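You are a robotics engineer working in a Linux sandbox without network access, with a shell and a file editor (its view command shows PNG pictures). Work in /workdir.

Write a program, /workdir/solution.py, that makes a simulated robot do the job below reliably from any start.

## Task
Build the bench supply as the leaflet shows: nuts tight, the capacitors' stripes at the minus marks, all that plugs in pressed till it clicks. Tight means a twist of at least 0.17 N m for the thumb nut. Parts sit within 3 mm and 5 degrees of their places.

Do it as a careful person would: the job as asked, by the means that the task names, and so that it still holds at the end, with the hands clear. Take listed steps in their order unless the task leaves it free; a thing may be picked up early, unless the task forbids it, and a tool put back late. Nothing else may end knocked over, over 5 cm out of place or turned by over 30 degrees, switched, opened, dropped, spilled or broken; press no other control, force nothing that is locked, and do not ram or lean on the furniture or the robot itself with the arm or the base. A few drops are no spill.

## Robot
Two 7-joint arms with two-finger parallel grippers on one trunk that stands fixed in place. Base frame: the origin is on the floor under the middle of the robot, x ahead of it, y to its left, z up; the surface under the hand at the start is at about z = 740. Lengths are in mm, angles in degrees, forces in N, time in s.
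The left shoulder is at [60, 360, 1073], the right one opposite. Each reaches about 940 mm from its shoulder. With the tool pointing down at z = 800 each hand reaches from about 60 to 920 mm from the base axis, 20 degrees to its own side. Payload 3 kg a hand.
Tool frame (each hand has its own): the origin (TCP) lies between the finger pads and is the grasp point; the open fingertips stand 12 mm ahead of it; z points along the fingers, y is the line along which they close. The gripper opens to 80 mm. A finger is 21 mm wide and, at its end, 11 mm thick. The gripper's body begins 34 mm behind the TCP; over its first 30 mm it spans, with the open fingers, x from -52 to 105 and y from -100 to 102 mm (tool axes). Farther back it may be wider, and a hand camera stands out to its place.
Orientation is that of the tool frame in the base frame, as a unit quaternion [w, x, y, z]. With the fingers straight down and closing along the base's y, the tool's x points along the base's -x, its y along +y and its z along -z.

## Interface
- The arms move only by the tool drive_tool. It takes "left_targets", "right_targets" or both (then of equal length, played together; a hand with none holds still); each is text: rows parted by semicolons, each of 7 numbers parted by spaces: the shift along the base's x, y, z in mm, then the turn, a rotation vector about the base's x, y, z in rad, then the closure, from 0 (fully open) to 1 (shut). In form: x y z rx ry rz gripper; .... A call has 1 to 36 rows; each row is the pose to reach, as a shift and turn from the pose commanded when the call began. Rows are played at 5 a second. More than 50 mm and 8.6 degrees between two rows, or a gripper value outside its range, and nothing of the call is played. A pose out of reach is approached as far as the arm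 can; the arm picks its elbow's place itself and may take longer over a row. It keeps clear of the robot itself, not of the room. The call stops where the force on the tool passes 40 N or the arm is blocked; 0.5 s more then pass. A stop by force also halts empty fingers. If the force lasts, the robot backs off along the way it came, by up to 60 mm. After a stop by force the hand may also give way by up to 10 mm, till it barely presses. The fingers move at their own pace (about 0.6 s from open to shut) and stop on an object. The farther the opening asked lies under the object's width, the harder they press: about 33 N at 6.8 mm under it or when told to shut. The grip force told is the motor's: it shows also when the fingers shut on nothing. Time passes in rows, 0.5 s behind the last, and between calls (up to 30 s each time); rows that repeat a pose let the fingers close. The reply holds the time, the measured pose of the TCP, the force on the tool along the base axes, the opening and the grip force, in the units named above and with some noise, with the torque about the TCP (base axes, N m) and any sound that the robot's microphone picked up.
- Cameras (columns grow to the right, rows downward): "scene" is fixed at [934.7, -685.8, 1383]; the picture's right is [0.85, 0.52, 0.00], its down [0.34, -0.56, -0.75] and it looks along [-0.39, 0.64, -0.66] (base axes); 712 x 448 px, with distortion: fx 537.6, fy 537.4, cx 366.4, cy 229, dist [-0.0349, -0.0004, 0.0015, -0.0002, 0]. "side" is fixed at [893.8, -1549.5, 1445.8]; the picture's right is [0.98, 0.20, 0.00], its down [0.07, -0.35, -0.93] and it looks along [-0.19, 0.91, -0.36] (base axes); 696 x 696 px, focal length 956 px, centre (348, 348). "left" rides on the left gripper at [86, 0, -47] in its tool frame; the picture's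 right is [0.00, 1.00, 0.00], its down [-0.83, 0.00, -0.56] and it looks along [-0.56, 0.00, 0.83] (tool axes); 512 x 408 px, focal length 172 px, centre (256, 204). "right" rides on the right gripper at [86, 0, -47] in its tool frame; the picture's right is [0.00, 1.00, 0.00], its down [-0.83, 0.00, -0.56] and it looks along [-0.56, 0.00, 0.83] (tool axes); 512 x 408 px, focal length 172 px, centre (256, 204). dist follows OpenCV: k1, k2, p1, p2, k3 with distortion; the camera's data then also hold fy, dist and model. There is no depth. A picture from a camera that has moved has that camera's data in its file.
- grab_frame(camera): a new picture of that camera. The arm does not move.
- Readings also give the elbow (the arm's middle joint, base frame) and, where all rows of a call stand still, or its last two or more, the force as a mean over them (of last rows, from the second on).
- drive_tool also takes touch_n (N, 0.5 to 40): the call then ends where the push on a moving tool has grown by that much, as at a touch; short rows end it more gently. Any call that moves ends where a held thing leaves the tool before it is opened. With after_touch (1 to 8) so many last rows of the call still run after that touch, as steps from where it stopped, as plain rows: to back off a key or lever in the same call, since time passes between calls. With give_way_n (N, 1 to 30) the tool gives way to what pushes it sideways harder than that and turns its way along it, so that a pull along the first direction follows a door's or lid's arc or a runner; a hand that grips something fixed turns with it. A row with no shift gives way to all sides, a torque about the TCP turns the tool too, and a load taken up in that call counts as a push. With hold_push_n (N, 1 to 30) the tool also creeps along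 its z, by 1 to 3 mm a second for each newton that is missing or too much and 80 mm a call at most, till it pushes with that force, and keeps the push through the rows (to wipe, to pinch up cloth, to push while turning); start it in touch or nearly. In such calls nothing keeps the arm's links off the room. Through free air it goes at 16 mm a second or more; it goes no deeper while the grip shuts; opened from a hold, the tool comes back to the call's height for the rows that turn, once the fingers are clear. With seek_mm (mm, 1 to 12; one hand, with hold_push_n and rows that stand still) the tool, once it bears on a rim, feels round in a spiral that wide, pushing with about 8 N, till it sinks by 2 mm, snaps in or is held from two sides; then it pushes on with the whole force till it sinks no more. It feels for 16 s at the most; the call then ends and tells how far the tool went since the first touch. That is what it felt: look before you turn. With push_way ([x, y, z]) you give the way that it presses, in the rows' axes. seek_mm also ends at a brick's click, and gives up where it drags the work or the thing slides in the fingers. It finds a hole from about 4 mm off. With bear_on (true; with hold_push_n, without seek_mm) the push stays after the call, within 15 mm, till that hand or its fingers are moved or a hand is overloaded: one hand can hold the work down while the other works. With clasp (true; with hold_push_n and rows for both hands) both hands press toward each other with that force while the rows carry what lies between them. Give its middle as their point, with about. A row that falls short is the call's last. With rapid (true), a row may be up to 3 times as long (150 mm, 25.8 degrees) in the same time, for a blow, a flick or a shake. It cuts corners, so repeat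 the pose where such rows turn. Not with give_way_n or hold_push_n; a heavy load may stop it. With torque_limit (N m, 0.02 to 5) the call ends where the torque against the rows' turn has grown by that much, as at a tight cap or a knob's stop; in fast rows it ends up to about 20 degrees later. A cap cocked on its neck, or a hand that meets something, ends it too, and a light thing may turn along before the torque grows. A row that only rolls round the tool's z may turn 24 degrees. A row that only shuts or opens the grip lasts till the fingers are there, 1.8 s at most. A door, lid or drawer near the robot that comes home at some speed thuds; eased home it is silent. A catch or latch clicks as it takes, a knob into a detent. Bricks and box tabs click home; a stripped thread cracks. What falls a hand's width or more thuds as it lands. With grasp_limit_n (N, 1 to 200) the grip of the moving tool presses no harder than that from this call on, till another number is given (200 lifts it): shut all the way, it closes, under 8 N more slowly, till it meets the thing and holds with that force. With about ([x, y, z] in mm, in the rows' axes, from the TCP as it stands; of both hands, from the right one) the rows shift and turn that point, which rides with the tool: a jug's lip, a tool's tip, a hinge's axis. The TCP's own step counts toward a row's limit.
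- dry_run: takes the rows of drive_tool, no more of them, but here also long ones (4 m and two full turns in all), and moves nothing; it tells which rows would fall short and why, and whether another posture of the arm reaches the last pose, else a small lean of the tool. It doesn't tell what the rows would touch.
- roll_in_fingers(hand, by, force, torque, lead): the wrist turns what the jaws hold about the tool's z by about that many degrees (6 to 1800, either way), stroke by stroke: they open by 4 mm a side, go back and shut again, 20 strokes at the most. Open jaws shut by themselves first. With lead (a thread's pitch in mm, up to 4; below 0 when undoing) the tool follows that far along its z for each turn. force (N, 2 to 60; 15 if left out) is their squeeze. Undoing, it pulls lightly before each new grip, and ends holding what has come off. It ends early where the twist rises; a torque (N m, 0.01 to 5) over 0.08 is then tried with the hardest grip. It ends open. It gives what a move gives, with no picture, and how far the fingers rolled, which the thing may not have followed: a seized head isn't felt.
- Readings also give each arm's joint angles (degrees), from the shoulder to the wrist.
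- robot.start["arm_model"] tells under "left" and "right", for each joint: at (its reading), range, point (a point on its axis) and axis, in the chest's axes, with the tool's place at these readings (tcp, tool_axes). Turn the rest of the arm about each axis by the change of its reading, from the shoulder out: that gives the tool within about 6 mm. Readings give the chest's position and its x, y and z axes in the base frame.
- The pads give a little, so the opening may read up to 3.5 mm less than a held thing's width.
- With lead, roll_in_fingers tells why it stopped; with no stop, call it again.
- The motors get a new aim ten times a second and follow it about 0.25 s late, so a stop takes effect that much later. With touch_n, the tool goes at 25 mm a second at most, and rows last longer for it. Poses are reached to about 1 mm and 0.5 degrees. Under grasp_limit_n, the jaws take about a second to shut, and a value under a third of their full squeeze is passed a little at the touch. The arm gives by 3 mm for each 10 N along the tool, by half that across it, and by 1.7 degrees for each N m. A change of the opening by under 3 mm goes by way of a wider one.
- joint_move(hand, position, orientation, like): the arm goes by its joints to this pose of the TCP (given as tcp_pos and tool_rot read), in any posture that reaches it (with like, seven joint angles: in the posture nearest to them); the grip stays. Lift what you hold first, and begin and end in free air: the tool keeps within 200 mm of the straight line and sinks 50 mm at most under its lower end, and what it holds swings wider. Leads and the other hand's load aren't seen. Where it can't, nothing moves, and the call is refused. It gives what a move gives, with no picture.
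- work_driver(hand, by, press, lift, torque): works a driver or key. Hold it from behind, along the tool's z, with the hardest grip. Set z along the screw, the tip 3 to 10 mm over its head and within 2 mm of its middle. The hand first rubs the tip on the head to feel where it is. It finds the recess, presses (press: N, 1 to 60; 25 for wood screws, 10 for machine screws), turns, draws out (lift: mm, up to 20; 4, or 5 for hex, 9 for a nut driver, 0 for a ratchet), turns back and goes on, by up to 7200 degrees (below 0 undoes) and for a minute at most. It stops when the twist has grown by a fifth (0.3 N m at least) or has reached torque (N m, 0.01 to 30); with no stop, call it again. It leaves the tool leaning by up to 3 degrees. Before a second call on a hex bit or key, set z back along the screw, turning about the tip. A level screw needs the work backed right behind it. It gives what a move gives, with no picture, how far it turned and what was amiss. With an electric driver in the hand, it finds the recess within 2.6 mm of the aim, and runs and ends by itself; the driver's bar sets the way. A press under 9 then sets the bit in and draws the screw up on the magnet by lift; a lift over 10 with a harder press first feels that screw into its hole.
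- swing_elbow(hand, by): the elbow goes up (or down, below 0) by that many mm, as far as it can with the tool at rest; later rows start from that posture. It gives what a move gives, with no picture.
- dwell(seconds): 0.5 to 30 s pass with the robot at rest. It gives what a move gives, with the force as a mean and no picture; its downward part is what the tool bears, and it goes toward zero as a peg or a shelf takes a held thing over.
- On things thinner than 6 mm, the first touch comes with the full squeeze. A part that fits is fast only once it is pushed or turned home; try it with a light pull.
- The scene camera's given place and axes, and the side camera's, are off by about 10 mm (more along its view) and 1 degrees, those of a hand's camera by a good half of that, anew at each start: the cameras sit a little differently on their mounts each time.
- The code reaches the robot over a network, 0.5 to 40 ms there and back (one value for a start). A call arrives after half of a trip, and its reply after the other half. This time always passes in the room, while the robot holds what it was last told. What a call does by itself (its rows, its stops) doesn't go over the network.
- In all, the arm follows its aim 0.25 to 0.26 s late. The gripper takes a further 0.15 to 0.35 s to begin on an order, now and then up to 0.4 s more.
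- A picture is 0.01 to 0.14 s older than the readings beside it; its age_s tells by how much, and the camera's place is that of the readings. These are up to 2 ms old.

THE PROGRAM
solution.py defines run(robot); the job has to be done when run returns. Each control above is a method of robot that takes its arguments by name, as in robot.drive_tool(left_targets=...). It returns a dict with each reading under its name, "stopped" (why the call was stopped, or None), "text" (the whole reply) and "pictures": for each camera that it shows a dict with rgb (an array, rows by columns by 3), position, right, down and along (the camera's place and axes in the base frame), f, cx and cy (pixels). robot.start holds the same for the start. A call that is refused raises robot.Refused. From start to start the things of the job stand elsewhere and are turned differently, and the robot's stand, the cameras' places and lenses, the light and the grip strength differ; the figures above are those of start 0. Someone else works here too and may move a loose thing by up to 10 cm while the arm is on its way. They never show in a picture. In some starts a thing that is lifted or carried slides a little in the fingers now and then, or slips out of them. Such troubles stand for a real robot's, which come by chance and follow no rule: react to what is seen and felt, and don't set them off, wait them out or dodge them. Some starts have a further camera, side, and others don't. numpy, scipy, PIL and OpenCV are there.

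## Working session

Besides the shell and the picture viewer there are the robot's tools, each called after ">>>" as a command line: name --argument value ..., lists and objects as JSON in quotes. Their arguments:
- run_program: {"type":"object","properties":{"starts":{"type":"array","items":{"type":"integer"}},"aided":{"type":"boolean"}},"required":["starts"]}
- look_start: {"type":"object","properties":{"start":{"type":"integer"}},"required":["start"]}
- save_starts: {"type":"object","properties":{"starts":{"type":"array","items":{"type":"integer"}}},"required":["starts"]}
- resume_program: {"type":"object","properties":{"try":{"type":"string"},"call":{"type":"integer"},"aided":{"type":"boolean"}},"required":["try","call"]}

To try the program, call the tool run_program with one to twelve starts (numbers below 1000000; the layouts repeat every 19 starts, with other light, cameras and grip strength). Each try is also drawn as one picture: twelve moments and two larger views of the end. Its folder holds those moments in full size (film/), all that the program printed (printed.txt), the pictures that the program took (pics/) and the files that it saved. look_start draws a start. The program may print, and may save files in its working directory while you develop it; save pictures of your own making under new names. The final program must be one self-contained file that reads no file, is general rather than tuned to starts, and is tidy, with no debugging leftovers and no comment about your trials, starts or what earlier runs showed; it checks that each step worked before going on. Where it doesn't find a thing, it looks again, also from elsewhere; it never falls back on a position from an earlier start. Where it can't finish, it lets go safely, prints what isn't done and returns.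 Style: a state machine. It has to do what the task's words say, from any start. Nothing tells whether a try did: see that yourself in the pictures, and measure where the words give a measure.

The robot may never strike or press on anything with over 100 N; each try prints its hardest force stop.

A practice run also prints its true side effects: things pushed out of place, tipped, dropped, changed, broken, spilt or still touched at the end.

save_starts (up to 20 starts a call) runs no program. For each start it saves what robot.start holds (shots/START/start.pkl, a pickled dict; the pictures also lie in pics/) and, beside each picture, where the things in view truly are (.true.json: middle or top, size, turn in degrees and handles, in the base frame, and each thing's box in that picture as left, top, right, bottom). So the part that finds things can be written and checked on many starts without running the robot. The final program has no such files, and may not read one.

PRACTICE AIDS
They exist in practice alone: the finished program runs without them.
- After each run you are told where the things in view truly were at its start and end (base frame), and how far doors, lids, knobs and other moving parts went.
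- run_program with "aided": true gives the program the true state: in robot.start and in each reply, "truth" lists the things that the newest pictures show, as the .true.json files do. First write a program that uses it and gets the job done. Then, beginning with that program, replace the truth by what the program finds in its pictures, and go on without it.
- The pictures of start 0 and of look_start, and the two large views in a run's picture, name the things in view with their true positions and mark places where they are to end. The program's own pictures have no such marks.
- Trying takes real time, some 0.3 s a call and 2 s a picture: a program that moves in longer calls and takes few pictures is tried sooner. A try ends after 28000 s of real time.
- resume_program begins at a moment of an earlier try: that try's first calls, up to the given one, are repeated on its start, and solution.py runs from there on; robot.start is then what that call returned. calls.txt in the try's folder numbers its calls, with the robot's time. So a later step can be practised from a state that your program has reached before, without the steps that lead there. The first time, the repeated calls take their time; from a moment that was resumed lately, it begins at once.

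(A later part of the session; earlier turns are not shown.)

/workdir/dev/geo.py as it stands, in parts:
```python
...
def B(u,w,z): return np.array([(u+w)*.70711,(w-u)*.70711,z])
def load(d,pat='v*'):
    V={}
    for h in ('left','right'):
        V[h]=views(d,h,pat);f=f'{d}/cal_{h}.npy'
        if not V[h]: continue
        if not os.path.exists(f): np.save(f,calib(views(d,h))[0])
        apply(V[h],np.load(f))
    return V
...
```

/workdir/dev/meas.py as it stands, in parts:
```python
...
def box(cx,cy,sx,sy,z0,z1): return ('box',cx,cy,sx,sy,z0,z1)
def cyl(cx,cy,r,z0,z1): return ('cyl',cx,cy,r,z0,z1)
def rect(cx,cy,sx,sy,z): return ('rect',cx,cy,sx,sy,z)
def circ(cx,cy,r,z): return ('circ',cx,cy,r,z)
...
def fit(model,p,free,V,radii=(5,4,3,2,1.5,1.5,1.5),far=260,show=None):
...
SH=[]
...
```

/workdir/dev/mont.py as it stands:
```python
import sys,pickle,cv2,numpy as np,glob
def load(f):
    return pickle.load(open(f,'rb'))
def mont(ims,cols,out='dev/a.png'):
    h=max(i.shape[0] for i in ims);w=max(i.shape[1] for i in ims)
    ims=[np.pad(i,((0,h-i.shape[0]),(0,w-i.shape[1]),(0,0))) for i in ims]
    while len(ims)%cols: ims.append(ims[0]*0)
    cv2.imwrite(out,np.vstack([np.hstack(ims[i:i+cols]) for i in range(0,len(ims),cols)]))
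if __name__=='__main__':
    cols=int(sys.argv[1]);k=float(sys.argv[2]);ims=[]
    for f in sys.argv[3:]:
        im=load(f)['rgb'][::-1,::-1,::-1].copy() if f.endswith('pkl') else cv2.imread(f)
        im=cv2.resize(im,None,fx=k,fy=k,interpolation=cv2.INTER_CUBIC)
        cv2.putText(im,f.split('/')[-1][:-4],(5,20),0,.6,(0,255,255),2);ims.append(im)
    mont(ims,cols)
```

View /workdir/dev/a.png

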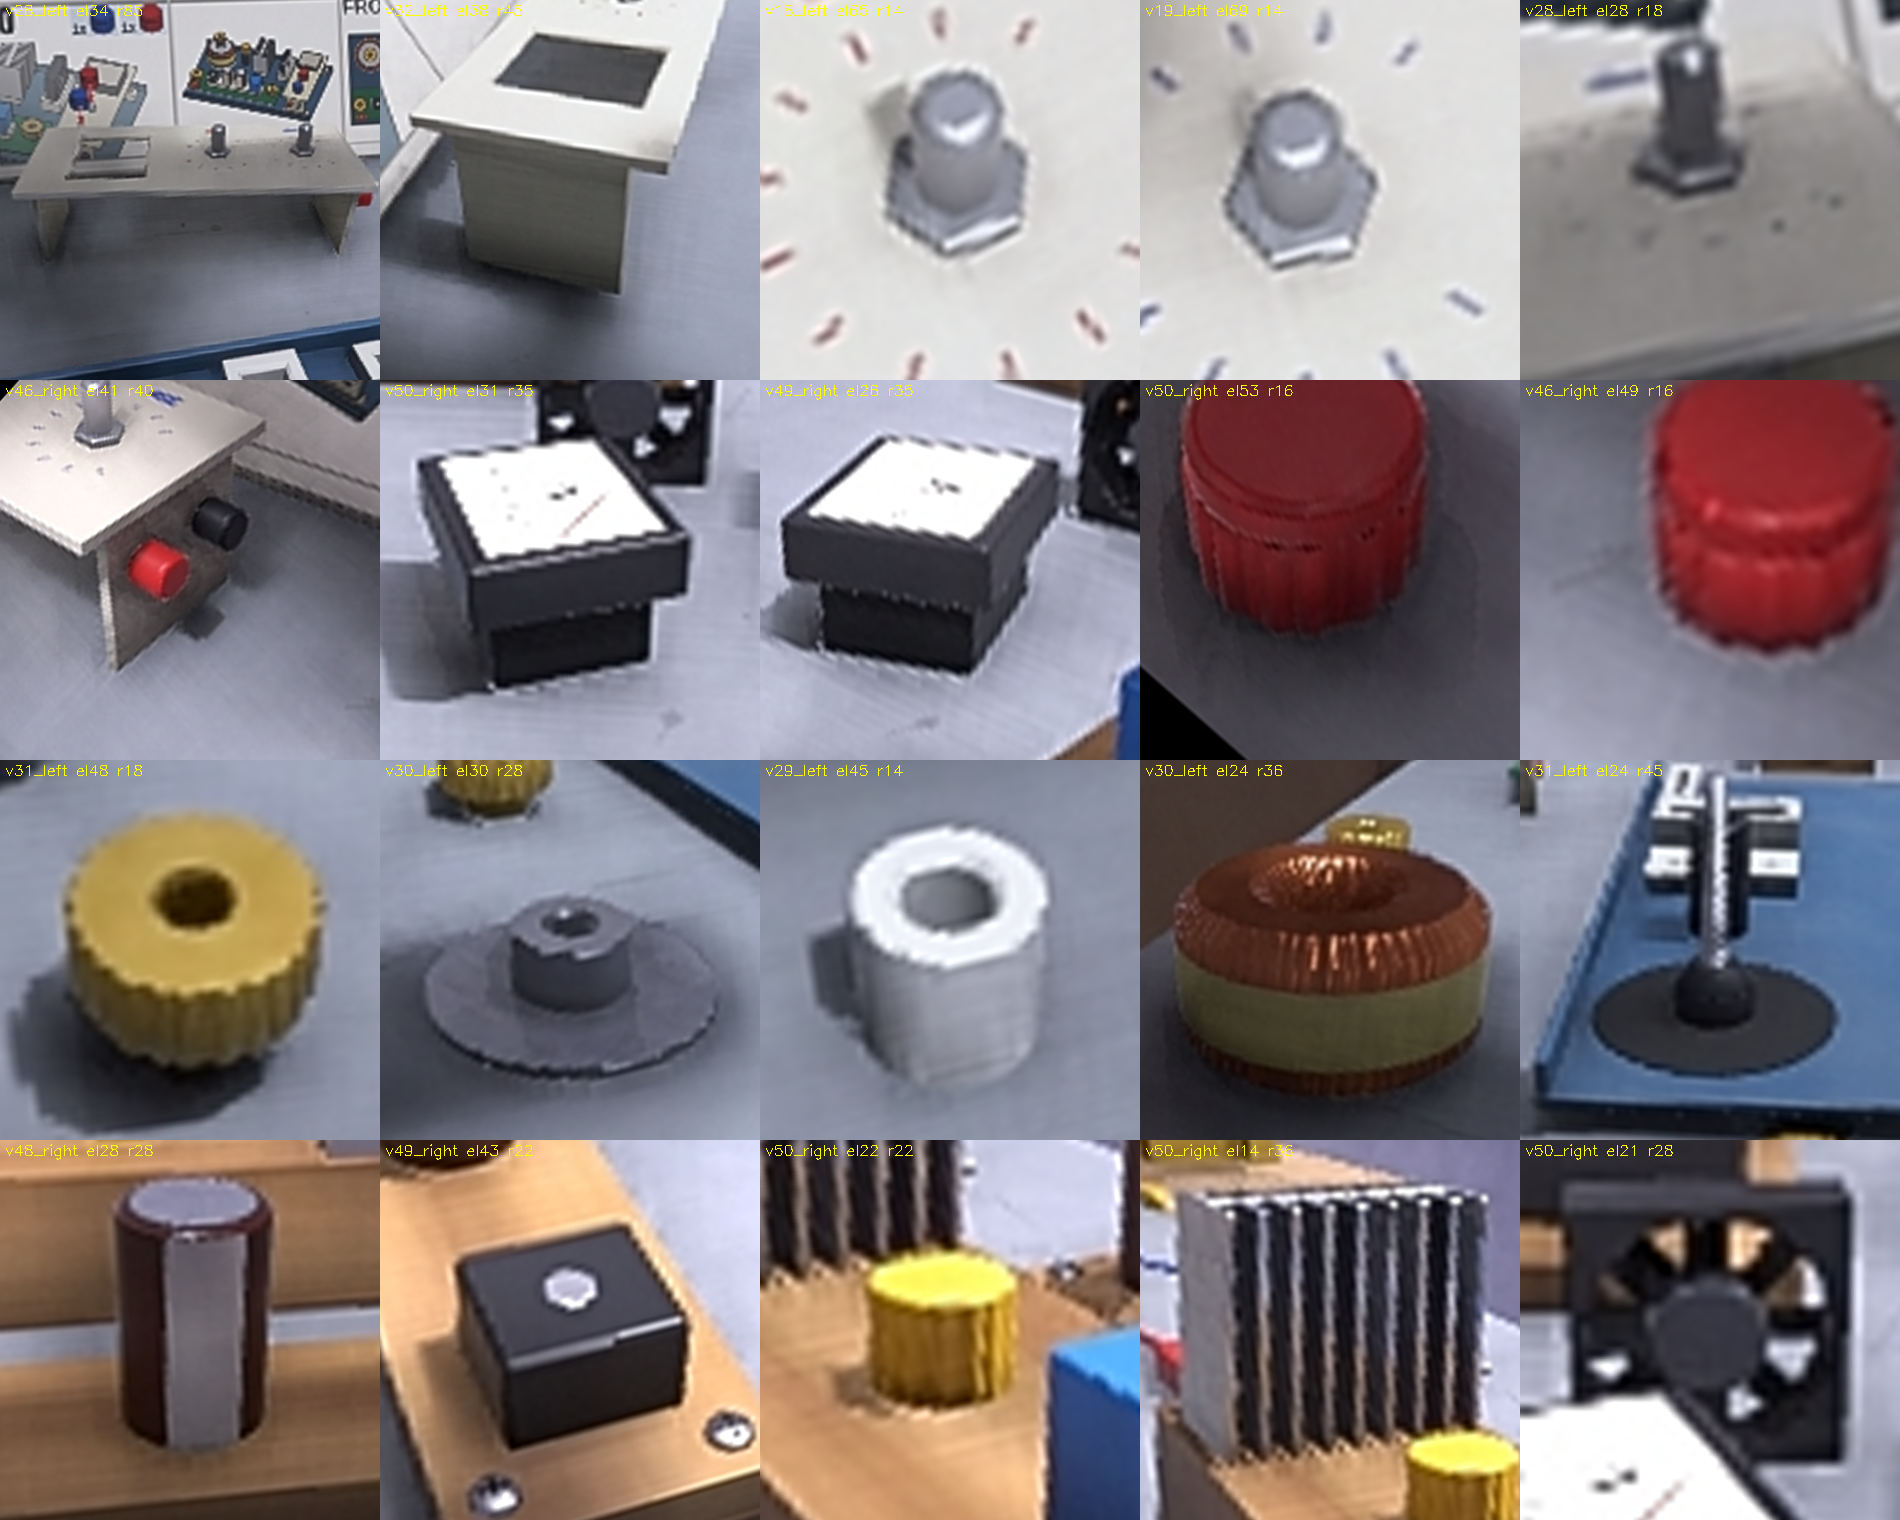

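```bash
cd /workdir; cat > dev/meas3.py <<'E'
from meas import *
def panel(p):
    g=lambda k:p[k]
    return [box(0,0,g('w'),g('l'),g('z0'),g('z')),rect(g('wx'),g('wy'),g('ww'),g('wl'),g('z')),box(0,g('l1'),g('lw'),g('lt'),0,g('z0')),box(0,g('l2'),g('lw'),g('lt'),0,g('z0')),
       cyl(g('sx'),g('s1'),g('sr'),g('z')+2,g('sz')),cyl(g('sx'),g('s2'),g('sr'),g('z')+2,g('sz'))]
def meter(p):
    g=lambda k:p[k]
    return [box(0,0,g('w'),g('l'),g('z0'),g('z')),rect(0,0,g('fw'),g('fl'),g('z')),box(0,0,g('bw'),g('bl'),0,g('z0'))]
def c1(p): return [cyl(0,0,p['r'],p['z0'],p['z'])]
def c2(p): return [cyl(0,0,p['r'],p['z0'],p['z']),circ(0,0,p['ri'],p['z'])]
def disc(p): return [cyl(0,0,p['R'],0,p['Z']),cyl(0,0,p['r'],p['Z'],p['z']),circ(0,0,p['ri'],p['z'])]
def bx(p): return [box(0,0,p['w'],p['l'],p['z0'],p['z'])]
V=load('runs/007_start1');A=V['left']+V['right']
def F(n,m,c,yaw,fy=True,show=1,**k):
    print(n,end=' ');p=dict(k,x=c[0],y=c[1],yaw=yaw);fr='x y'+(' yaw' if fy else '')
    import io,contextlib
    with contextlib.redirect_stdout(io.StringIO()): p=fit(m,p,fr,A,(6,4,3))
    return fit(m,p,fr+' '+' '.join(k),A,(4,3,2,2,1.5,1.5),show=show)
F('panel',panel,B(498,541,0),40,show=3,w=58,l=148,z0=37,z=40,wx=0,wy=36,ww=41,wl=34,l1=66,l2=-66,lw=40,lt=3,sx=0,s1=-12,s2=-50,sr=3,sz=52)
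F('meter',meter,B(725,492,0),-35,show=2,w=46,l=40,z0=14,z=24,fw=40,fl=34,bw=38,bl=30)
F('knob',c1,B(618,543,0),0,False,r=10,z0=0,z=16)
F('nut',c2,(443,91),0,False,r=12,z0=5,z=16,ri=3.5)
F('spacer',c2,(538,110),0,False,r=7,z0=0,z=14,ri=3.5)
F('disc',disc,(427,25),0,False,R=22,Z=2,r=8,z=12,ri=3.5)
F('ring',c2,(364,108),0,False,r=29,z0=5,z=25,ri=12)
F('cap',c2,(732,-286),0,False,r=11,z0=12,z=45,ri=9)
F('rect',bx,(694,-248),-45,w=20,l=22,z0=12,z=25)
F('relay',bx,(750,-192),-45,w=20,l=26,z0=33,z=54)
F('fuse',c1,(786,-228),0,False,r=8.5,z0=33,z=45)
F('sink',bx,(824,-265),-45,w=30,l=50,z0=33,z=77)
F('fan',bx,(901,-216),-39,w=12,l=41,z0=0,z=41)
F('rack1',bx,B(720,315,0),-45,w=140,l=40,z0=0,z=12)
F('rack2',bx,B(718,395,0),-45,w=140,l=56,z0=0,z=33)
mont([cv2.resize(i,None,fx=.6,fy=.6) for i in SH],5)
E
python3 dev/meas3.py
```

```text
panel x=731.84 y=30.20 yaw=39.95 w=56.24 l=143.31 z0=38.72 z=41.21 wx=-0.66 wy=34.22 ww=35.79 wl=30.17 l1=65.51 l2=-67.20 lw=39.16 lt=2.16 sx=-0.31 s1=-11.62 s2=-48.63 sr=2.95 sz=53.83 | n 5383 inl 0.60
meter x=862.66 y=-161.23 yaw=-22.81 w=42.75 l=37.02 z0=15.41 z=27.99 fw=37.27 fl=30.22 bw=33.75 bl=28.16? | n 2157 inl 0.73
knob x=825.58 y=-57.61 r=9.39 z0=-4.65? z=11.73 | n 741 inl 0.39
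nut x=443.16 y=90.21 r=11.78 z0=4.96 z=14.13 ri=3.67 | n 959 inl 0.77
spacer x=537.97 y=109.69 r=6.97 z0=-1.00 z=12.01 ri=3.36 | n 1519 inl 0.77
disc x=426.96 y=24.41 R=21.67 Z=0.39 r=8.72 z=10.43 ri=4.09 | n 1432 inl 0.79
ring x=364.17 y=107.25 r=28.96 z0=6.13 z=24.16 ri=10.77 | n 482 inl 0.65
cap x=731.93 y=-286.39 r=10.78 z0=11.53 z=45.23 ri=8.78 | n 820 inl 0.71
rect x=693.76 y=-248.13 yaw=-44.66? w=19.39 l=21.01 z0=10.65 z=24.38 | n 1162 inl 0.71
relay x=750.31 y=-191.36 yaw=-44.65 w=19.40 l=25.54 z0=32.02 z=53.05 | n 1738 inl 0.66
fuse x=786.33 y=-227.55 r=8.14 z0=31.73 z=44.38 | n 962 inl 0.71
sink x=824.77 y=-264.63 yaw=-44.89 w=30.46 l=48.46 z0=32.37 z=76.40 | n 1208 inl 0.57
fan x=901.50 y=-215.86 yaw=-38.88? w=11.47 l=41.04 z0=-0.65 z=40.40 | n 889 inl 0.82
rack1 x=732.42 y=-286.59 yaw=-44.99 w=139.80 l=40.32 z0=-0.29 z=10.17 | n 899 inl 0.55
rack2 x=785.47 y=-226.19 yaw=-44.95 w=140.64 l=56.06 z0=-0.54 z=31.48 | n 1426 inl 0.67
```

View /workdir/dev/a.png

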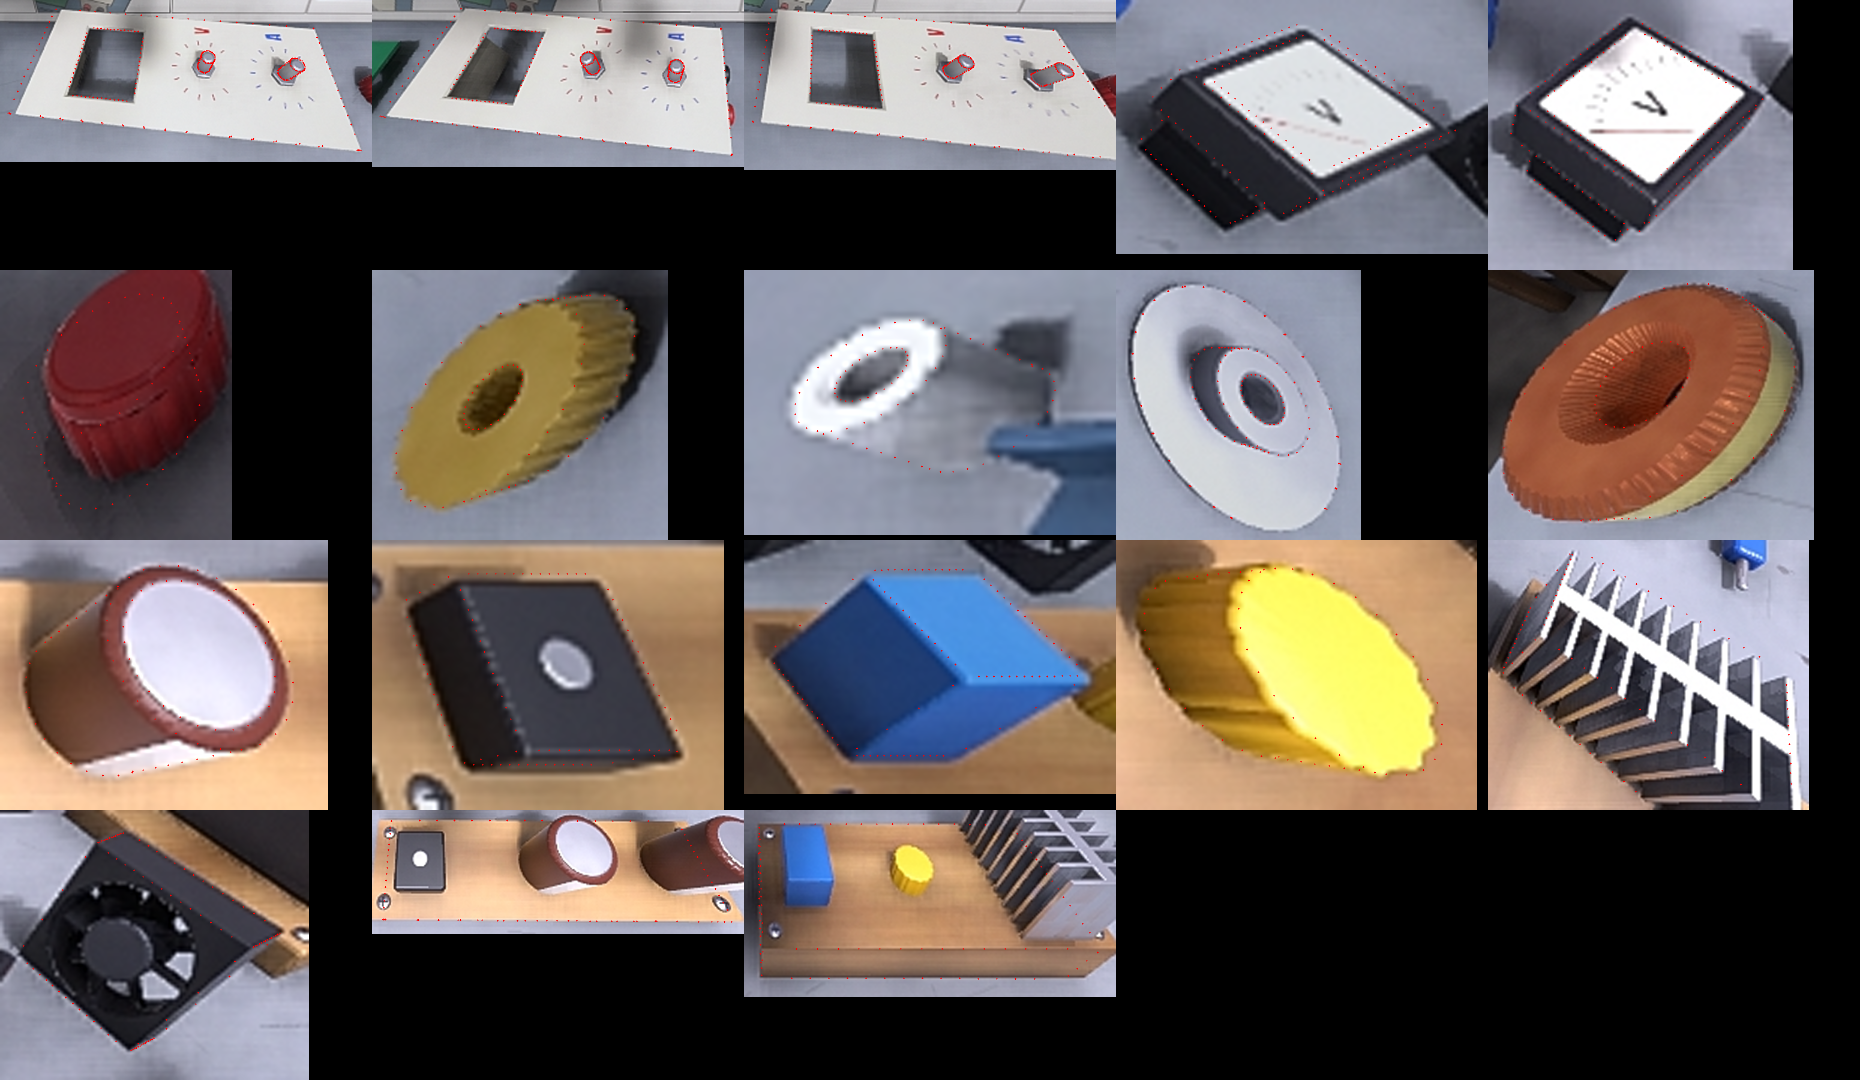

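```bash
cd /workdir && ls dev runs && cat dev/lib0.py && cat dev/e5.py
```

```text
dev:
a.png
b.png
ba.py
crop.py
e3.py
e4.py
e5.py
geo.py
lib0.py
m1.png
m2.png
meas.py
meas2.py
meas3.py
mont.py
o1.py
tab.py
tri.py

runs:
002_start1
003_start0
004_start0
004_start1
004_start2
005_start10
005_start13
005_start15
005_start17
005_start18
005_start3
005_start4
005_start7
005_start8
006_start8
007_start1
007_start15
import numpy as np, cv2, pickle, time, math
from scipy.spatial.transform import Rotation as Rot
def q2R(q): return Rot.from_quat([q[1],q[2],q[3],q[0]]).as_matrix()
def R2q(R):
    x,y,z,w=Rot.from_matrix(R).as_quat(); return [float(w),float(x),float(y),float(z)]
def Rz(a): return Rot.from_euler('z',a,degrees=True).as_matrix()
def Ry(a): return Rot.from_euler('y',a,degrees=True).as_matrix()
def Rx(a): return Rot.from_euler('x',a,degrees=True).as_matrix()
DOWN=np.diag([-1.,1,-1])
def tool(yaw,lean=0): return Rz(yaw)@Ry(-lean)@DOWN
class Arm:
    def __init__(s,robot,hand):
        s.r=robot;s.h=hand;s.last=robot.start
        s.p=np.array(robot.start[hand+'_tcp_pos']);s.R=q2R(robot.start[hand+'_tool_rot']);s.g=1-min(80,robot.start[hand+'_opening'])/80
    def meas(s):
        return np.array(s.last[s.h+'_tcp_pos']),q2R(s.last[s.h+'_tool_rot'])
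    def rows(s,way,step=45,ang=8):
        out=[];p0,R0=s.p,s.R
        for p,R,g in way:
            p=np.array(p,float);rv=Rot.from_matrix(R@R0.T).as_rotvec()
            n=max(1,math.ceil(np.linalg.norm(p-p0)/step),math.ceil(np.degrees(np.linalg.norm(rv))/ang))
            for i in range(1,n+1):
                out.append((p0+(p-p0)*i/n,Rot.from_rotvec(rv*i/n).as_matrix()@R0,g))
            p0,R0=p,R
        return out
    def txt(s,rows):
        return '; '.join(' '.join('%.4f'%v for v in [*(p-s.p),*Rot.from_matrix(R@s.R.T).as_rotvec(),g]) for p,R,g in rows)
    def go(s,p=None,R=None,g=None,step=45,hold=1,**kw):
        p=s.p if p is None else np.array(p,float);R=s.R if R is None else R;g=s.g if g is None else g
        rows=s.rows([(p,R,g)],step)+[(p,R,g)]*hold
        while rows:
            c,rows=rows[:36],rows[36:]
            t=time.time()
            s.last=s.r.drive_tool(**{s.h+'_targets':s.txt(c)},**kw)
            s.p,s.R,s.g=c[-1]
            if s.last['stopped']:
                print('STOP',s.last['stopped']);log(s.last['text']);s.p,s.R=s.meas();break
            if np.linalg.norm(s.meas()[0]-s.p)>4:
                print('SHORT',s.h,p);log(s.last['text']);s.p,s.R=s.meas();break
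        m,Rm=s.meas()
        log(s.h,'go',np.round(p,1),'err',np.round(m-p,1),np.round(np.degrees(Rot.from_matrix(Rm@R.T).as_rotvec()),2),'F',s.last[s.h+'_wrist_force'],'op',s.last[s.h+'_opening'],'t',s.last['time'],'pics',list(s.last['pictures']),'%.2f'%(time.time()-t))
        return s.last
    def snap(s,name):
        r=s.r.grab_frame(camera=s.h);p=dict(r['pictures'][s.h]);p['tcp']=s.last.get(s.h+'_tcp_pos');p['rot']=s.last.get(s.h+'_tool_rot');p['opening']=s.last.get(s.h+'_opening')
        pickle.dump(p,open(name+'.pkl','wb'));return p
CAM=np.array([86.,0,-47])

def B(u,w,z): return np.array([(u+w)*.70711,(w-u)*.70711,z])

def log(*a): print(*a,file=open('log.txt','a'))
def slack(h,p,R):
    d=p-207*R[:,2]-[60,360 if h=='left' else -360,1073];a=d@R[:,2];r=np.linalg.norm(d-a*R[:,2]);return 719-np.hypot(r-88,a)
def camtool(yaw,lean=0,roll=0): return Rz(45+yaw)@Ry(-lean)@Rx(roll)@DOWN
LV=[(260,290,1000,0,0,0),(230,300,890,0,0,0),(280,420,900,0,0,0),(330,300,930,0,25,0),(400,470,960,0,-25,0),(470,440,930,0,0,0),(470,300,930,0,0,0),(330,380,930,-90,0,0),(330,480,930,-120,0,0),(200,400,930,-60,0,0)]
RV=[(700,300,1000,0,0,0),(720,250,920,0,0,0),(690,390,930,0,8,0),(640,300,950,0,25,0),(540,400,960,0,-15,0),(500,330,930,0,0,0),(600,330,930,60,0,0),(660,430,930,-90,0,0),(660,470,930,-130,0,0),(700,430,930,-50,15,0)]
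def run(robot):
    L=Arm(robot,'left');Rr=Arm(robot,'right')
    n=[0]
    def look(arm,u,w,z,yaw,lean=0,roll=0):
        R=camtool(yaw,lean,roll);p=B(u,w,z)-R@CAM
        arm.go(p,R,step=35)
        n[0]+=1;arm.snap('v%02d_%s'%(n[0],arm.h))
    Rr.go([500,-450,1050],tool(0))
    for a in LV: look(L,*a)
    for a in [(200,330,865,0),(270,310,860,0),(250,400,850,0),(220,500,850,0),(280,500,850,0),(340,500,865,0),(430,500,875,0),(480,500,875,0),(530,500,875,0),(560,400,880,0),(490,400,880,0),(420,400,885,0),(370,400,885,0),(370,300,885,0),(500,300,880,0),(570,290,880,0),
        (470,230,860,0,30),(470,380,870,0,35),(270,380,830,0,35),(230,200,820,0,35),(150,400,860,-90,35),(330,520,850,-90,35)]: look(L,*a)
    L.go([500,150,950],tool(0))
    def rep(name,d,k,**kw):
        E=[]
        for i in range(k):
            rows=[(L.p+np.array(x,float),L.R,0) for x in d]
            L.last=robot.drive_tool(left_targets=L.txt(rows),**kw);L.p=rows[-1][0];E.append(L.meas()[0]-L.p)
        log('REP',name,np.array(E).round(1).tolist())
    rep('zero',[[0,0,0]],5)
    rep('tiny',[[0,0,-.1]],5)
    rep('1mm',[[0,0,-1]],5)
    rep('1mm hold',[[0,0,-1]]*4,5)
    rep('ramp',[[0,0,-1],[0,0,-2],[0,0,-3],[0,0,-4]],5)
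    rep('touch',[[0,0,-4]],5,touch_n=3)
    rep('give',[[0,0,4]],5,give_way_n=3)
    rep('outback',[[0,0,4],[0,0,0]],5)
    L.go([400,250,1000],tool(0));L.go([350,400,1050],tool(0))
    for a in RV: look(Rr,*a)
    for a in [(670,290,880,0),(740,280,885,0),(690,370,895,0),(620,450,870,-30),(660,470,870,-45,10),(700,180,840,0,35),(560,350,860,-90,35),(560,480,850,-90,35)]: look(Rr,*a)
```

```bash
cd /workdir && cat dev/geo.py && cat dev/meas.py
```

```text
import sys,glob,pickle,cv2,numpy as np,itertools,json,os
from scipy.spatial.transform import Rotation as Rot
from scipy.optimize import least_squares
sys.path.insert(0,'/workdir/dev')
from mont import mont
def views(d,h,pat='v*'):
    V=[]
    for f in sorted(glob.glob(f'{d}/{pat}_{h}.pkl')):
        v=pickle.load(open(f,'rb'));v['name']=os.path.basename(f)[:-4]
        R=np.stack([v['right'],v['down'],v['along']],1);U,_,W=np.linalg.svd(R);v['R0']=U@W;V.append(v)
    return V
def apply(V,x):
    for v in V: v['o']=v['position']+v['R0']@x[:3];v['R']=v['R0']@Rot.from_rotvec(x[3:6]).as_matrix()
def proj(v,P):
    q=(np.asarray(P,float)-v['o'])@v['R'];return q[...,:2]/q[...,2:]*v['f']+[255.5,203.5]
def calib(V,zfix=None):
    sift=cv2.SIFT_create(contrastThreshold=0.02,enable_precise_upscale=True);F=[]
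    m=np.full((408,512),255,np.uint8);m[250:,:200]=0;m[250:,320:]=0;m[350:]=0
    for v in V:
        k,d=sift.detectAndCompute(cv2.cvtColor(v['rgb'],cv2.COLOR_RGB2GRAY),m);F.append((np.array([p.pt for p in k]),np.sqrt(d/d.sum(1,keepdims=True))))
    I=[];J=[];A=[];Bb=[];bf=cv2.BFMatcher()
    for i,j in itertools.combinations(range(len(V)),2):
        for a,b in bf.knnMatch(F[i][1],F[j][1],k=2):
            if a.distance<0.72*b.distance: I.append(i);J.append(j);A.append(F[i][0][a.queryIdx]);Bb.append(F[j][0][a.trainIdx])
    I,J,A,Bb=map(np.array,(I,J,A,Bb))
    def res(x,sel,pts=False):
        apply(V,x);O=np.array([v['o'] for v in V]);R=np.array([v['R'] for v in V]);f=V[0]['f']
        def ray(i,p):
            d=np.einsum('nij,nj->ni',R[i],np.c_[(p-[255.5,203.5])/f,np.ones(len(p))]);return d
        a=ray(I[sel],A[sel]);b=ray(J[sel],Bb[sel]);t=O[J[sel]]-O[I[sel]]
        n=np.cross(a,b);nn=np.linalg.norm(n,axis=1)
        la=np.einsum('nij,ni->nj',R[I[sel]],np.cross(b,t))[:,:2];lb=np.einsum('nij,ni->nj',R[J[sel]],np.cross(t,a))[:,:2]
        e=(t*n).sum(1)/np.sqrt((la**2).sum(1)+(lb**2).sum(1))*f
        if pts:
            sa=(np.cross(t,b)*n).sum(1)/nn**2;sb=(np.cross(t,a)*n).sum(1)/nn**2
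            return e,O[I[sel]]+a*sa[:,None],sa,sb
        return e
    x=np.zeros(6);al=np.ones(len(I),bool);pri=np.array([6,6,6,.02,.02,.02])
    for th in (8,3,1.5,.8,.6):
        e,P,sa,sb=res(x,al,True);sel=(abs(e)<th)&(sa>40)&(sb>40)&(sa<1500)
        r=least_squares(lambda x:np.r_[res(x,sel),x/pri*.2],x,loss='soft_l1',f_scale=th/4,x_scale=pri);x=r.x
    sd=np.sqrt(np.diag(np.linalg.inv(r.jac.T@r.jac)))*.25
    e,P,sa,sb=res(x,sel,True)
    print(sel.sum(),len(I),'rms',e.std().round(3),'x',x[:3].round(2),np.degrees(x[3:6]).round(3),'sd',sd[:3].round(2),np.degrees(sd[3:6]).round(3))
    return x,P
def ortho(v,c,yaw,z,size,s):
    a=np.radians(yaw);ex=np.array([np.cos(a),np.sin(a),0]);ey=np.array([-np.sin(a),np.cos(a),0])
    X,Y=np.meshgrid((np.arange(int(size[0]*s))+.5)/s-size[0]/2,size[1]/2-(np.arange(int(size[1]*s))+.5)/s)
    P=np.array([c[0],c[1],z])+X[...,None]*ex+Y[...,None]*ey
    q=proj(v,P).astype(np.float32);q[((P-v['o'])@v['R'][:,2])<10]=-9
    return cv2.remap(v['rgb'],q[...,0],q[...,1],cv2.INTER_CUBIC)[...,::-1].copy()
def B(u,w,z): return np.array([(u+w)*.70711,(w-u)*.70711,z])
def load(d,pat='v*'):
    V={}
    for h in ('left','right'):
        V[h]=views(d,h,pat);f=f'{d}/cal_{h}.npy'
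        if not V[h]: continue
        if not os.path.exists(f): np.save(f,calib(views(d,h))[0])
        apply(V[h],np.load(f))
    return V
if __name__=='__main__':
    ims=[]
    for s in (3,4,7,8,10,13,15,17,18):
        V=load(f'runs/005_start{s}')
        im=ortho(V['right'][2],B(680,480,0),-45,755,(420,260),1.5);cv2.putText(im,str(s),(5,25),0,1,(0,255,255),2);ims.append(im)
    mont(ims,3)
import sys;sys.path.insert(0,'/workdir/dev')
from geo import *
from lib0 import q2R,Rz
MR=np.array([[0,-.829,-.559],[1,0,0],[0,-.559,.829]])
def hand_mask(v):
    op=v.get('opening') or 80
    Rt=q2R(v['rot']);t=np.array(v['tcp']);m=np.ones((408,512),np.uint8)
    def hull(P):
        P=np.array(P,float)@Rt.T+t;q=proj(v,P);cv2.fillConvexPoly(m,cv2.convexHull(q.round().astype(np.int32)),0)
    for s in (1,-1):
        hull([[x,s*(op/2+y),z] for x in(-12,12) for y,z in[(-1,13),(13,13),(-1,-9),(28,-36),(5,-36),(16,2)]])
    hull([[x,y,z] for x in (-30,30) for y in(-102,102) for z in(-33,-70)])
    return m
def box(cx,cy,sx,sy,z0,z1): return ('box',cx,cy,sx,sy,z0,z1)
def cyl(cx,cy,r,z0,z1): return ('cyl',cx,cy,r,z0,z1)
def rect(cx,cy,sx,sy,z): return ('rect',cx,cy,sx,sy,z)
def circ(cx,cy,r,z): return ('circ',cx,cy,r,z)
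def seg(a,b): return ('seg',a,b)
def line(a,b,n):
    a,b=np.array(a,float),np.array(b,float);t=np.linspace(.1,.9,n)[:,None];return a+(b-a)*t,np.tile((b-a)/np.linalg.norm(b-a),(n,1))
def ring(cx,cy,r,z,n):
    a=np.arange(n)*2*np.pi/n;return np.c_[cx+r*np.cos(a),cy+r*np.sin(a),np.full(n,z)],np.c_[-np.sin(a),np.cos(a),0*a]
def edges(M,eye):
    o=[]
    for k,*a in M:
        if k in('box','rect'):
            cx,cy,sx,sy=a[:4];c=[(cx+i*sx/2,cy+j*sy/2) for i,j in((-1,-1),(1,-1),(1,1),(-1,1))]
            for z in a[4:]:
                for i in range(4): o.append(line((*c[i],z),(*c[i-1],z),14))
            if k=='box':
                for i in range(4): o.append(line((*c[i],a[4]),(*c[i],a[5]),4))
        elif k=='circ': o.append(ring(*a,28))
        elif k=='seg': o.append(line(*a,14))
        elif k=='cyl':
            cx,cy,r,z0,z1=a;o+=[ring(cx,cy,r,z0,28),ring(cx,cy,r,z1,28)]
            d=eye[:2]-[cx,cy];b=np.arctan2(d[1],d[0]);h=np.arccos(min(1,r/np.hypot(*d)))
            for s in(1,-1):
                p=(cx+r*np.cos(b+s*h),cy+r*np.sin(b+s*h));o.append(line((*p,z0),(*p,z1),8))
    return np.vstack([p for p,t in o]),np.vstack([t for p,t in o])
def hidden(M,P,eye,eps=.25):
    D=eye-P;D=D/np.linalg.norm(D,axis=1,keepdims=True);D[abs(D)<1e-9]=1e-9;h=np.zeros(len(P),bool)
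    for k,*a in M:
        if k=='box':
            lo=np.array([a[0]-a[2]/2,a[1]-a[3]/2,a[4]])+eps;hi=np.array([a[0]+a[2]/2,a[1]+a[3]/2,a[5]])-eps
            t1,t2=(lo-P)/D,(hi-P)/D;h|=np.maximum(np.minimum(t1,t2).max(1),0)<np.maximum(t1,t2).min(1)
        elif k=='cyl':
            q=P[:,:2]-a[:2];A=(D[:,:2]**2).sum(1);b=(q*D[:,:2]).sum(1);disc=b*b-A*((q*q).sum(1)-(a[2]-eps)**2);s=np.sqrt(np.maximum(disc,0))
            t1,t2=(a[3]+eps-P[:,2])/D[:,2],(a[4]-eps-P[:,2])/D[:,2]
            h|=(disc>0)&(np.maximum(np.maximum((-b-s)/A,np.minimum(t1,t2)),0)<np.minimum((-b+s)/A,np.maximum(t1,t2)))
    return h
def search(v,q,n,r):
    s=np.arange(-r-1.5,r+1.6,.5);t=np.c_[-n[:,1],n[:,0]];pr=0
    for k in(-1,0,1):
        g=(q+k*t)[:,None]+s[None,:,None]*n[:,None];g=g.astype(np.float32);pr=pr+cv2.remap(v['im'],g[...,0],g[...,1],cv2.INTER_CUBIC)/3
    G=np.linalg.norm(pr[:,3:]-pr[:,:-3],axis=2);sc=(s[3:]+s[:-3])/2
    pk=(G[:,1:-1]>=G[:,2:])&(G[:,1:-1]>=G[:,:-2]);i=(np.sqrt(G[:,1:-1])*pk*np.exp(-.5*(sc[1:-1]/r)**2)).argmax(1)+1;j=np.arange(len(q))
    a,b,c=G[j,i-1],G[j,i],G[j,i+1];return sc[i]+.25*(a-c)/np.minimum(a-2*b+c,-1e-6),b*pk[j,i-1]
def world(p,P): return P@Rz(p['yaw']).T+[p['x'],p['y'],740]
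def fit(model,p,free,V,radii=(5,4,3,2,1.5,1.5,1.5),far=260,show=None):
    p=dict(p);free=free.split();p0=dict(p)
    for v in V:
        if 'im' not in v: v['im']=v['rgb'].astype(np.float32);v['m']=hand_mask(v)
    for r in radii:
        Js=[];es=[];ws=[];dbg=[]
        for v in V:
            eye=(v['o']-[p['x'],p['y'],740])@Rz(p['yaw']);M=model(p);P,T=edges(M,eye);W=world(p,P)
            d=(W-v['o'])@v['R'][:,2];q=proj(v,W);ok=(d>30)&(np.linalg.norm(W-v['o'],axis=1)<far)&(q[:,0]>8)&(q[:,0]<503)&(q[:,1]>8)&(q[:,1]<399)&~hidden(M,P,eye)
            ok[ok]=v['m'][q[ok,1].astype(int),q[ok,0].astype(int)]>0
            t=proj(v,world(p,P+T*.1))-q;l=np.linalg.norm(t,axis=1);ok&=l>.02
            if ok.sum()<5: continue
            t=t[ok]/l[ok,None];n=np.c_[t[:,1],-t[:,0]];q=q[ok]
            e,g=search(v,q,n,r);J=[]
            for k in free:
                pp=dict(p);pp[k]+=.01;P2,_=edges(model(pp),eye);J.append(((proj(v,world(pp,P2[ok]))-q)*n).sum(1)/.01)
            Js.append(np.array(J).T);es.append(e);ws.append(np.clip((g-8)/25,0,1));dbg.append((v,q,q+n*e[:,None],g))
        J,e,w=np.vstack(Js),np.concatenate(es),np.concatenate(ws);dx=np.zeros(len(free))
        for _ in range(6):
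            ww=w/(1+((e-J@dx)/(r*.3))**2)**2;H=J.T@(J*ww[:,None])+np.eye(len(free))*.3;dx=np.linalg.solve(H,J.T@(ww*e))
        for k,d in zip(free,dx): p[k]+=d
    sd=np.sqrt(np.diag(np.linalg.inv(H)))*.5
    print(' '.join(f'{k}={p[k]:.2f}'+('?' if s>.15 else '') for k,s in zip(free,sd)),'| n',len(e),'inl %.2f'%((abs(e)<.6)&(w>0)).mean())
    if show:
        dbg.sort(key=lambda d:-len(d[1])*np.ptp(d[1],axis=0).max());ims=[]
        for v,q,f,g in dbg[:show]:
            lo=np.maximum(q.min(0)-8,0).astype(int);hi=(q.max(0)+8).astype(int);k=min(620/(hi-lo)[0],450/(hi-lo)[1])
            im=cv2.resize(v['rgb'][lo[1]:hi[1],lo[0]:hi[0],::-1],None,fx=k,fy=k,interpolation=cv2.INTER_CUBIC)
            for a in q: cv2.circle(im,tuple(((a-lo+.5)*k-.5).round().astype(int).tolist()),1,(0,0,255),-1)
            ims.append(im[::-1,::-1].copy())
        SH.extend(ims)
    return p
SH=[]
def chassis(p):
    g=lambda k:p[k]
    return [box(0,0,270,154,0,g('t')),box(0,78.75,270,2.5,0,g('rim')),box(0,-78.75,270,2.5,0,g('rim')),
      circ(g('px'),g('py'),g('pr'),g('pz')),cyl(g('px'),g('py'),g('sr'),20,g('sz')),cyl(g('fx'),g('fy'),g('fr'),g('t'),g('fz')),circ(g('fx'),g('fy'),g('fi'),g('fz')),
      box(g('hx'),g('hy'),g('hw'),g('hl'),g('t'),g('hz')),circ(g('hx'),g('hy')+g('hp'),g('hr'),g('hz')),circ(g('hx'),g('hy')-g('hp'),g('hr'),g('hz')),
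      box(g('nx'),g('ny'),g('nw'),g('nl'),g('t'),g('nz')),rect(g('nx'),g('ny'),g('niw'),g('nil'),g('nz')),
      box(g('qx'),g('qy1'),g('qw'),g('ql'),g('t'),g('qz')),rect(g('qx'),g('qy1'),g('qiw'),g('qil'),g('qz')),
      box(g('qx'),g('qy2'),g('qw'),g('ql'),g('t'),g('qz')),rect(g('qx'),g('qy2'),g('qiw'),g('qil'),g('qz')),
      cyl(g('ax'),g('ay'),g('ar'),g('t'),g('az')),cyl(g('bx'),g('by'),g('ar'),g('t'),g('az'))]
CH=dict(t=4,rim=12,px=-94,py=45,pr=30,pz=6,sr=3,sz=69,fx=-40,fy=45,fr=8.5,fz=34,fi=4.5,hx=-2,hy=45,hw=26,hl=50,hz=13,hp=15,hr=3,nx=44,ny=45,nw=24,nl=55,nz=17,niw=14,nil=44,qx=102,qy1=65.5,qy2=-65.5,qw=54,ql=14,qz=12,qiw=43,qil=6,ax=-118,ay=-43,bx=42,by=-43,ar=2.7,az=39)
def board(p):
    g=lambda k:p[k]
    return [box(0,0,186,56,12,g('t')),box(g('sx'),g('sy'),g('sw'),g('sl'),g('t'),g('sz')),circ(g('h1'),g('hy'),g('hr'),g('t')),circ(g('h2'),g('hy'),g('hr'),g('t')),box(g('ox'),g('oy'),g('ow'),g('ol'),g('t'),g('oz'))]+[circ(g('c%d'%i),g('cy')+s*g('cp'),g('cr'),g('sz')) for i in range(4) for s in(1,-1)]
BD=dict(t=14,sx=0,sy=0,sw=115,sl=22,sz=22,h1=-80,h2=80,hy=0,hr=3.5,ox=-80,oy=-22,ow=20,ol=9,oz=23,c0=-43,c1=-14,c2=14,c3=43,cy=0,cp=5,cr=2.6)
if __name__=='__main__':
  for s,C in((1,(598,-62,-41)),(15,(607,-68,-51))):
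    V=load(f'runs/007_start{s}');A=V['left']+V['right']
    p=dict(CH,x=C[0],y=C[1],yaw=C[2]);p=fit(chassis,p,'x y yaw',A);p=fit(chassis,p,'x y yaw '+' '.join(CH),A,show=3)
    p=dict(BD,x=576,y=187,yaw=-45);p=fit(board,p,'x y yaw '+' '.join(BD),A,show=3*(s==1))
  mont(SH,3)
```

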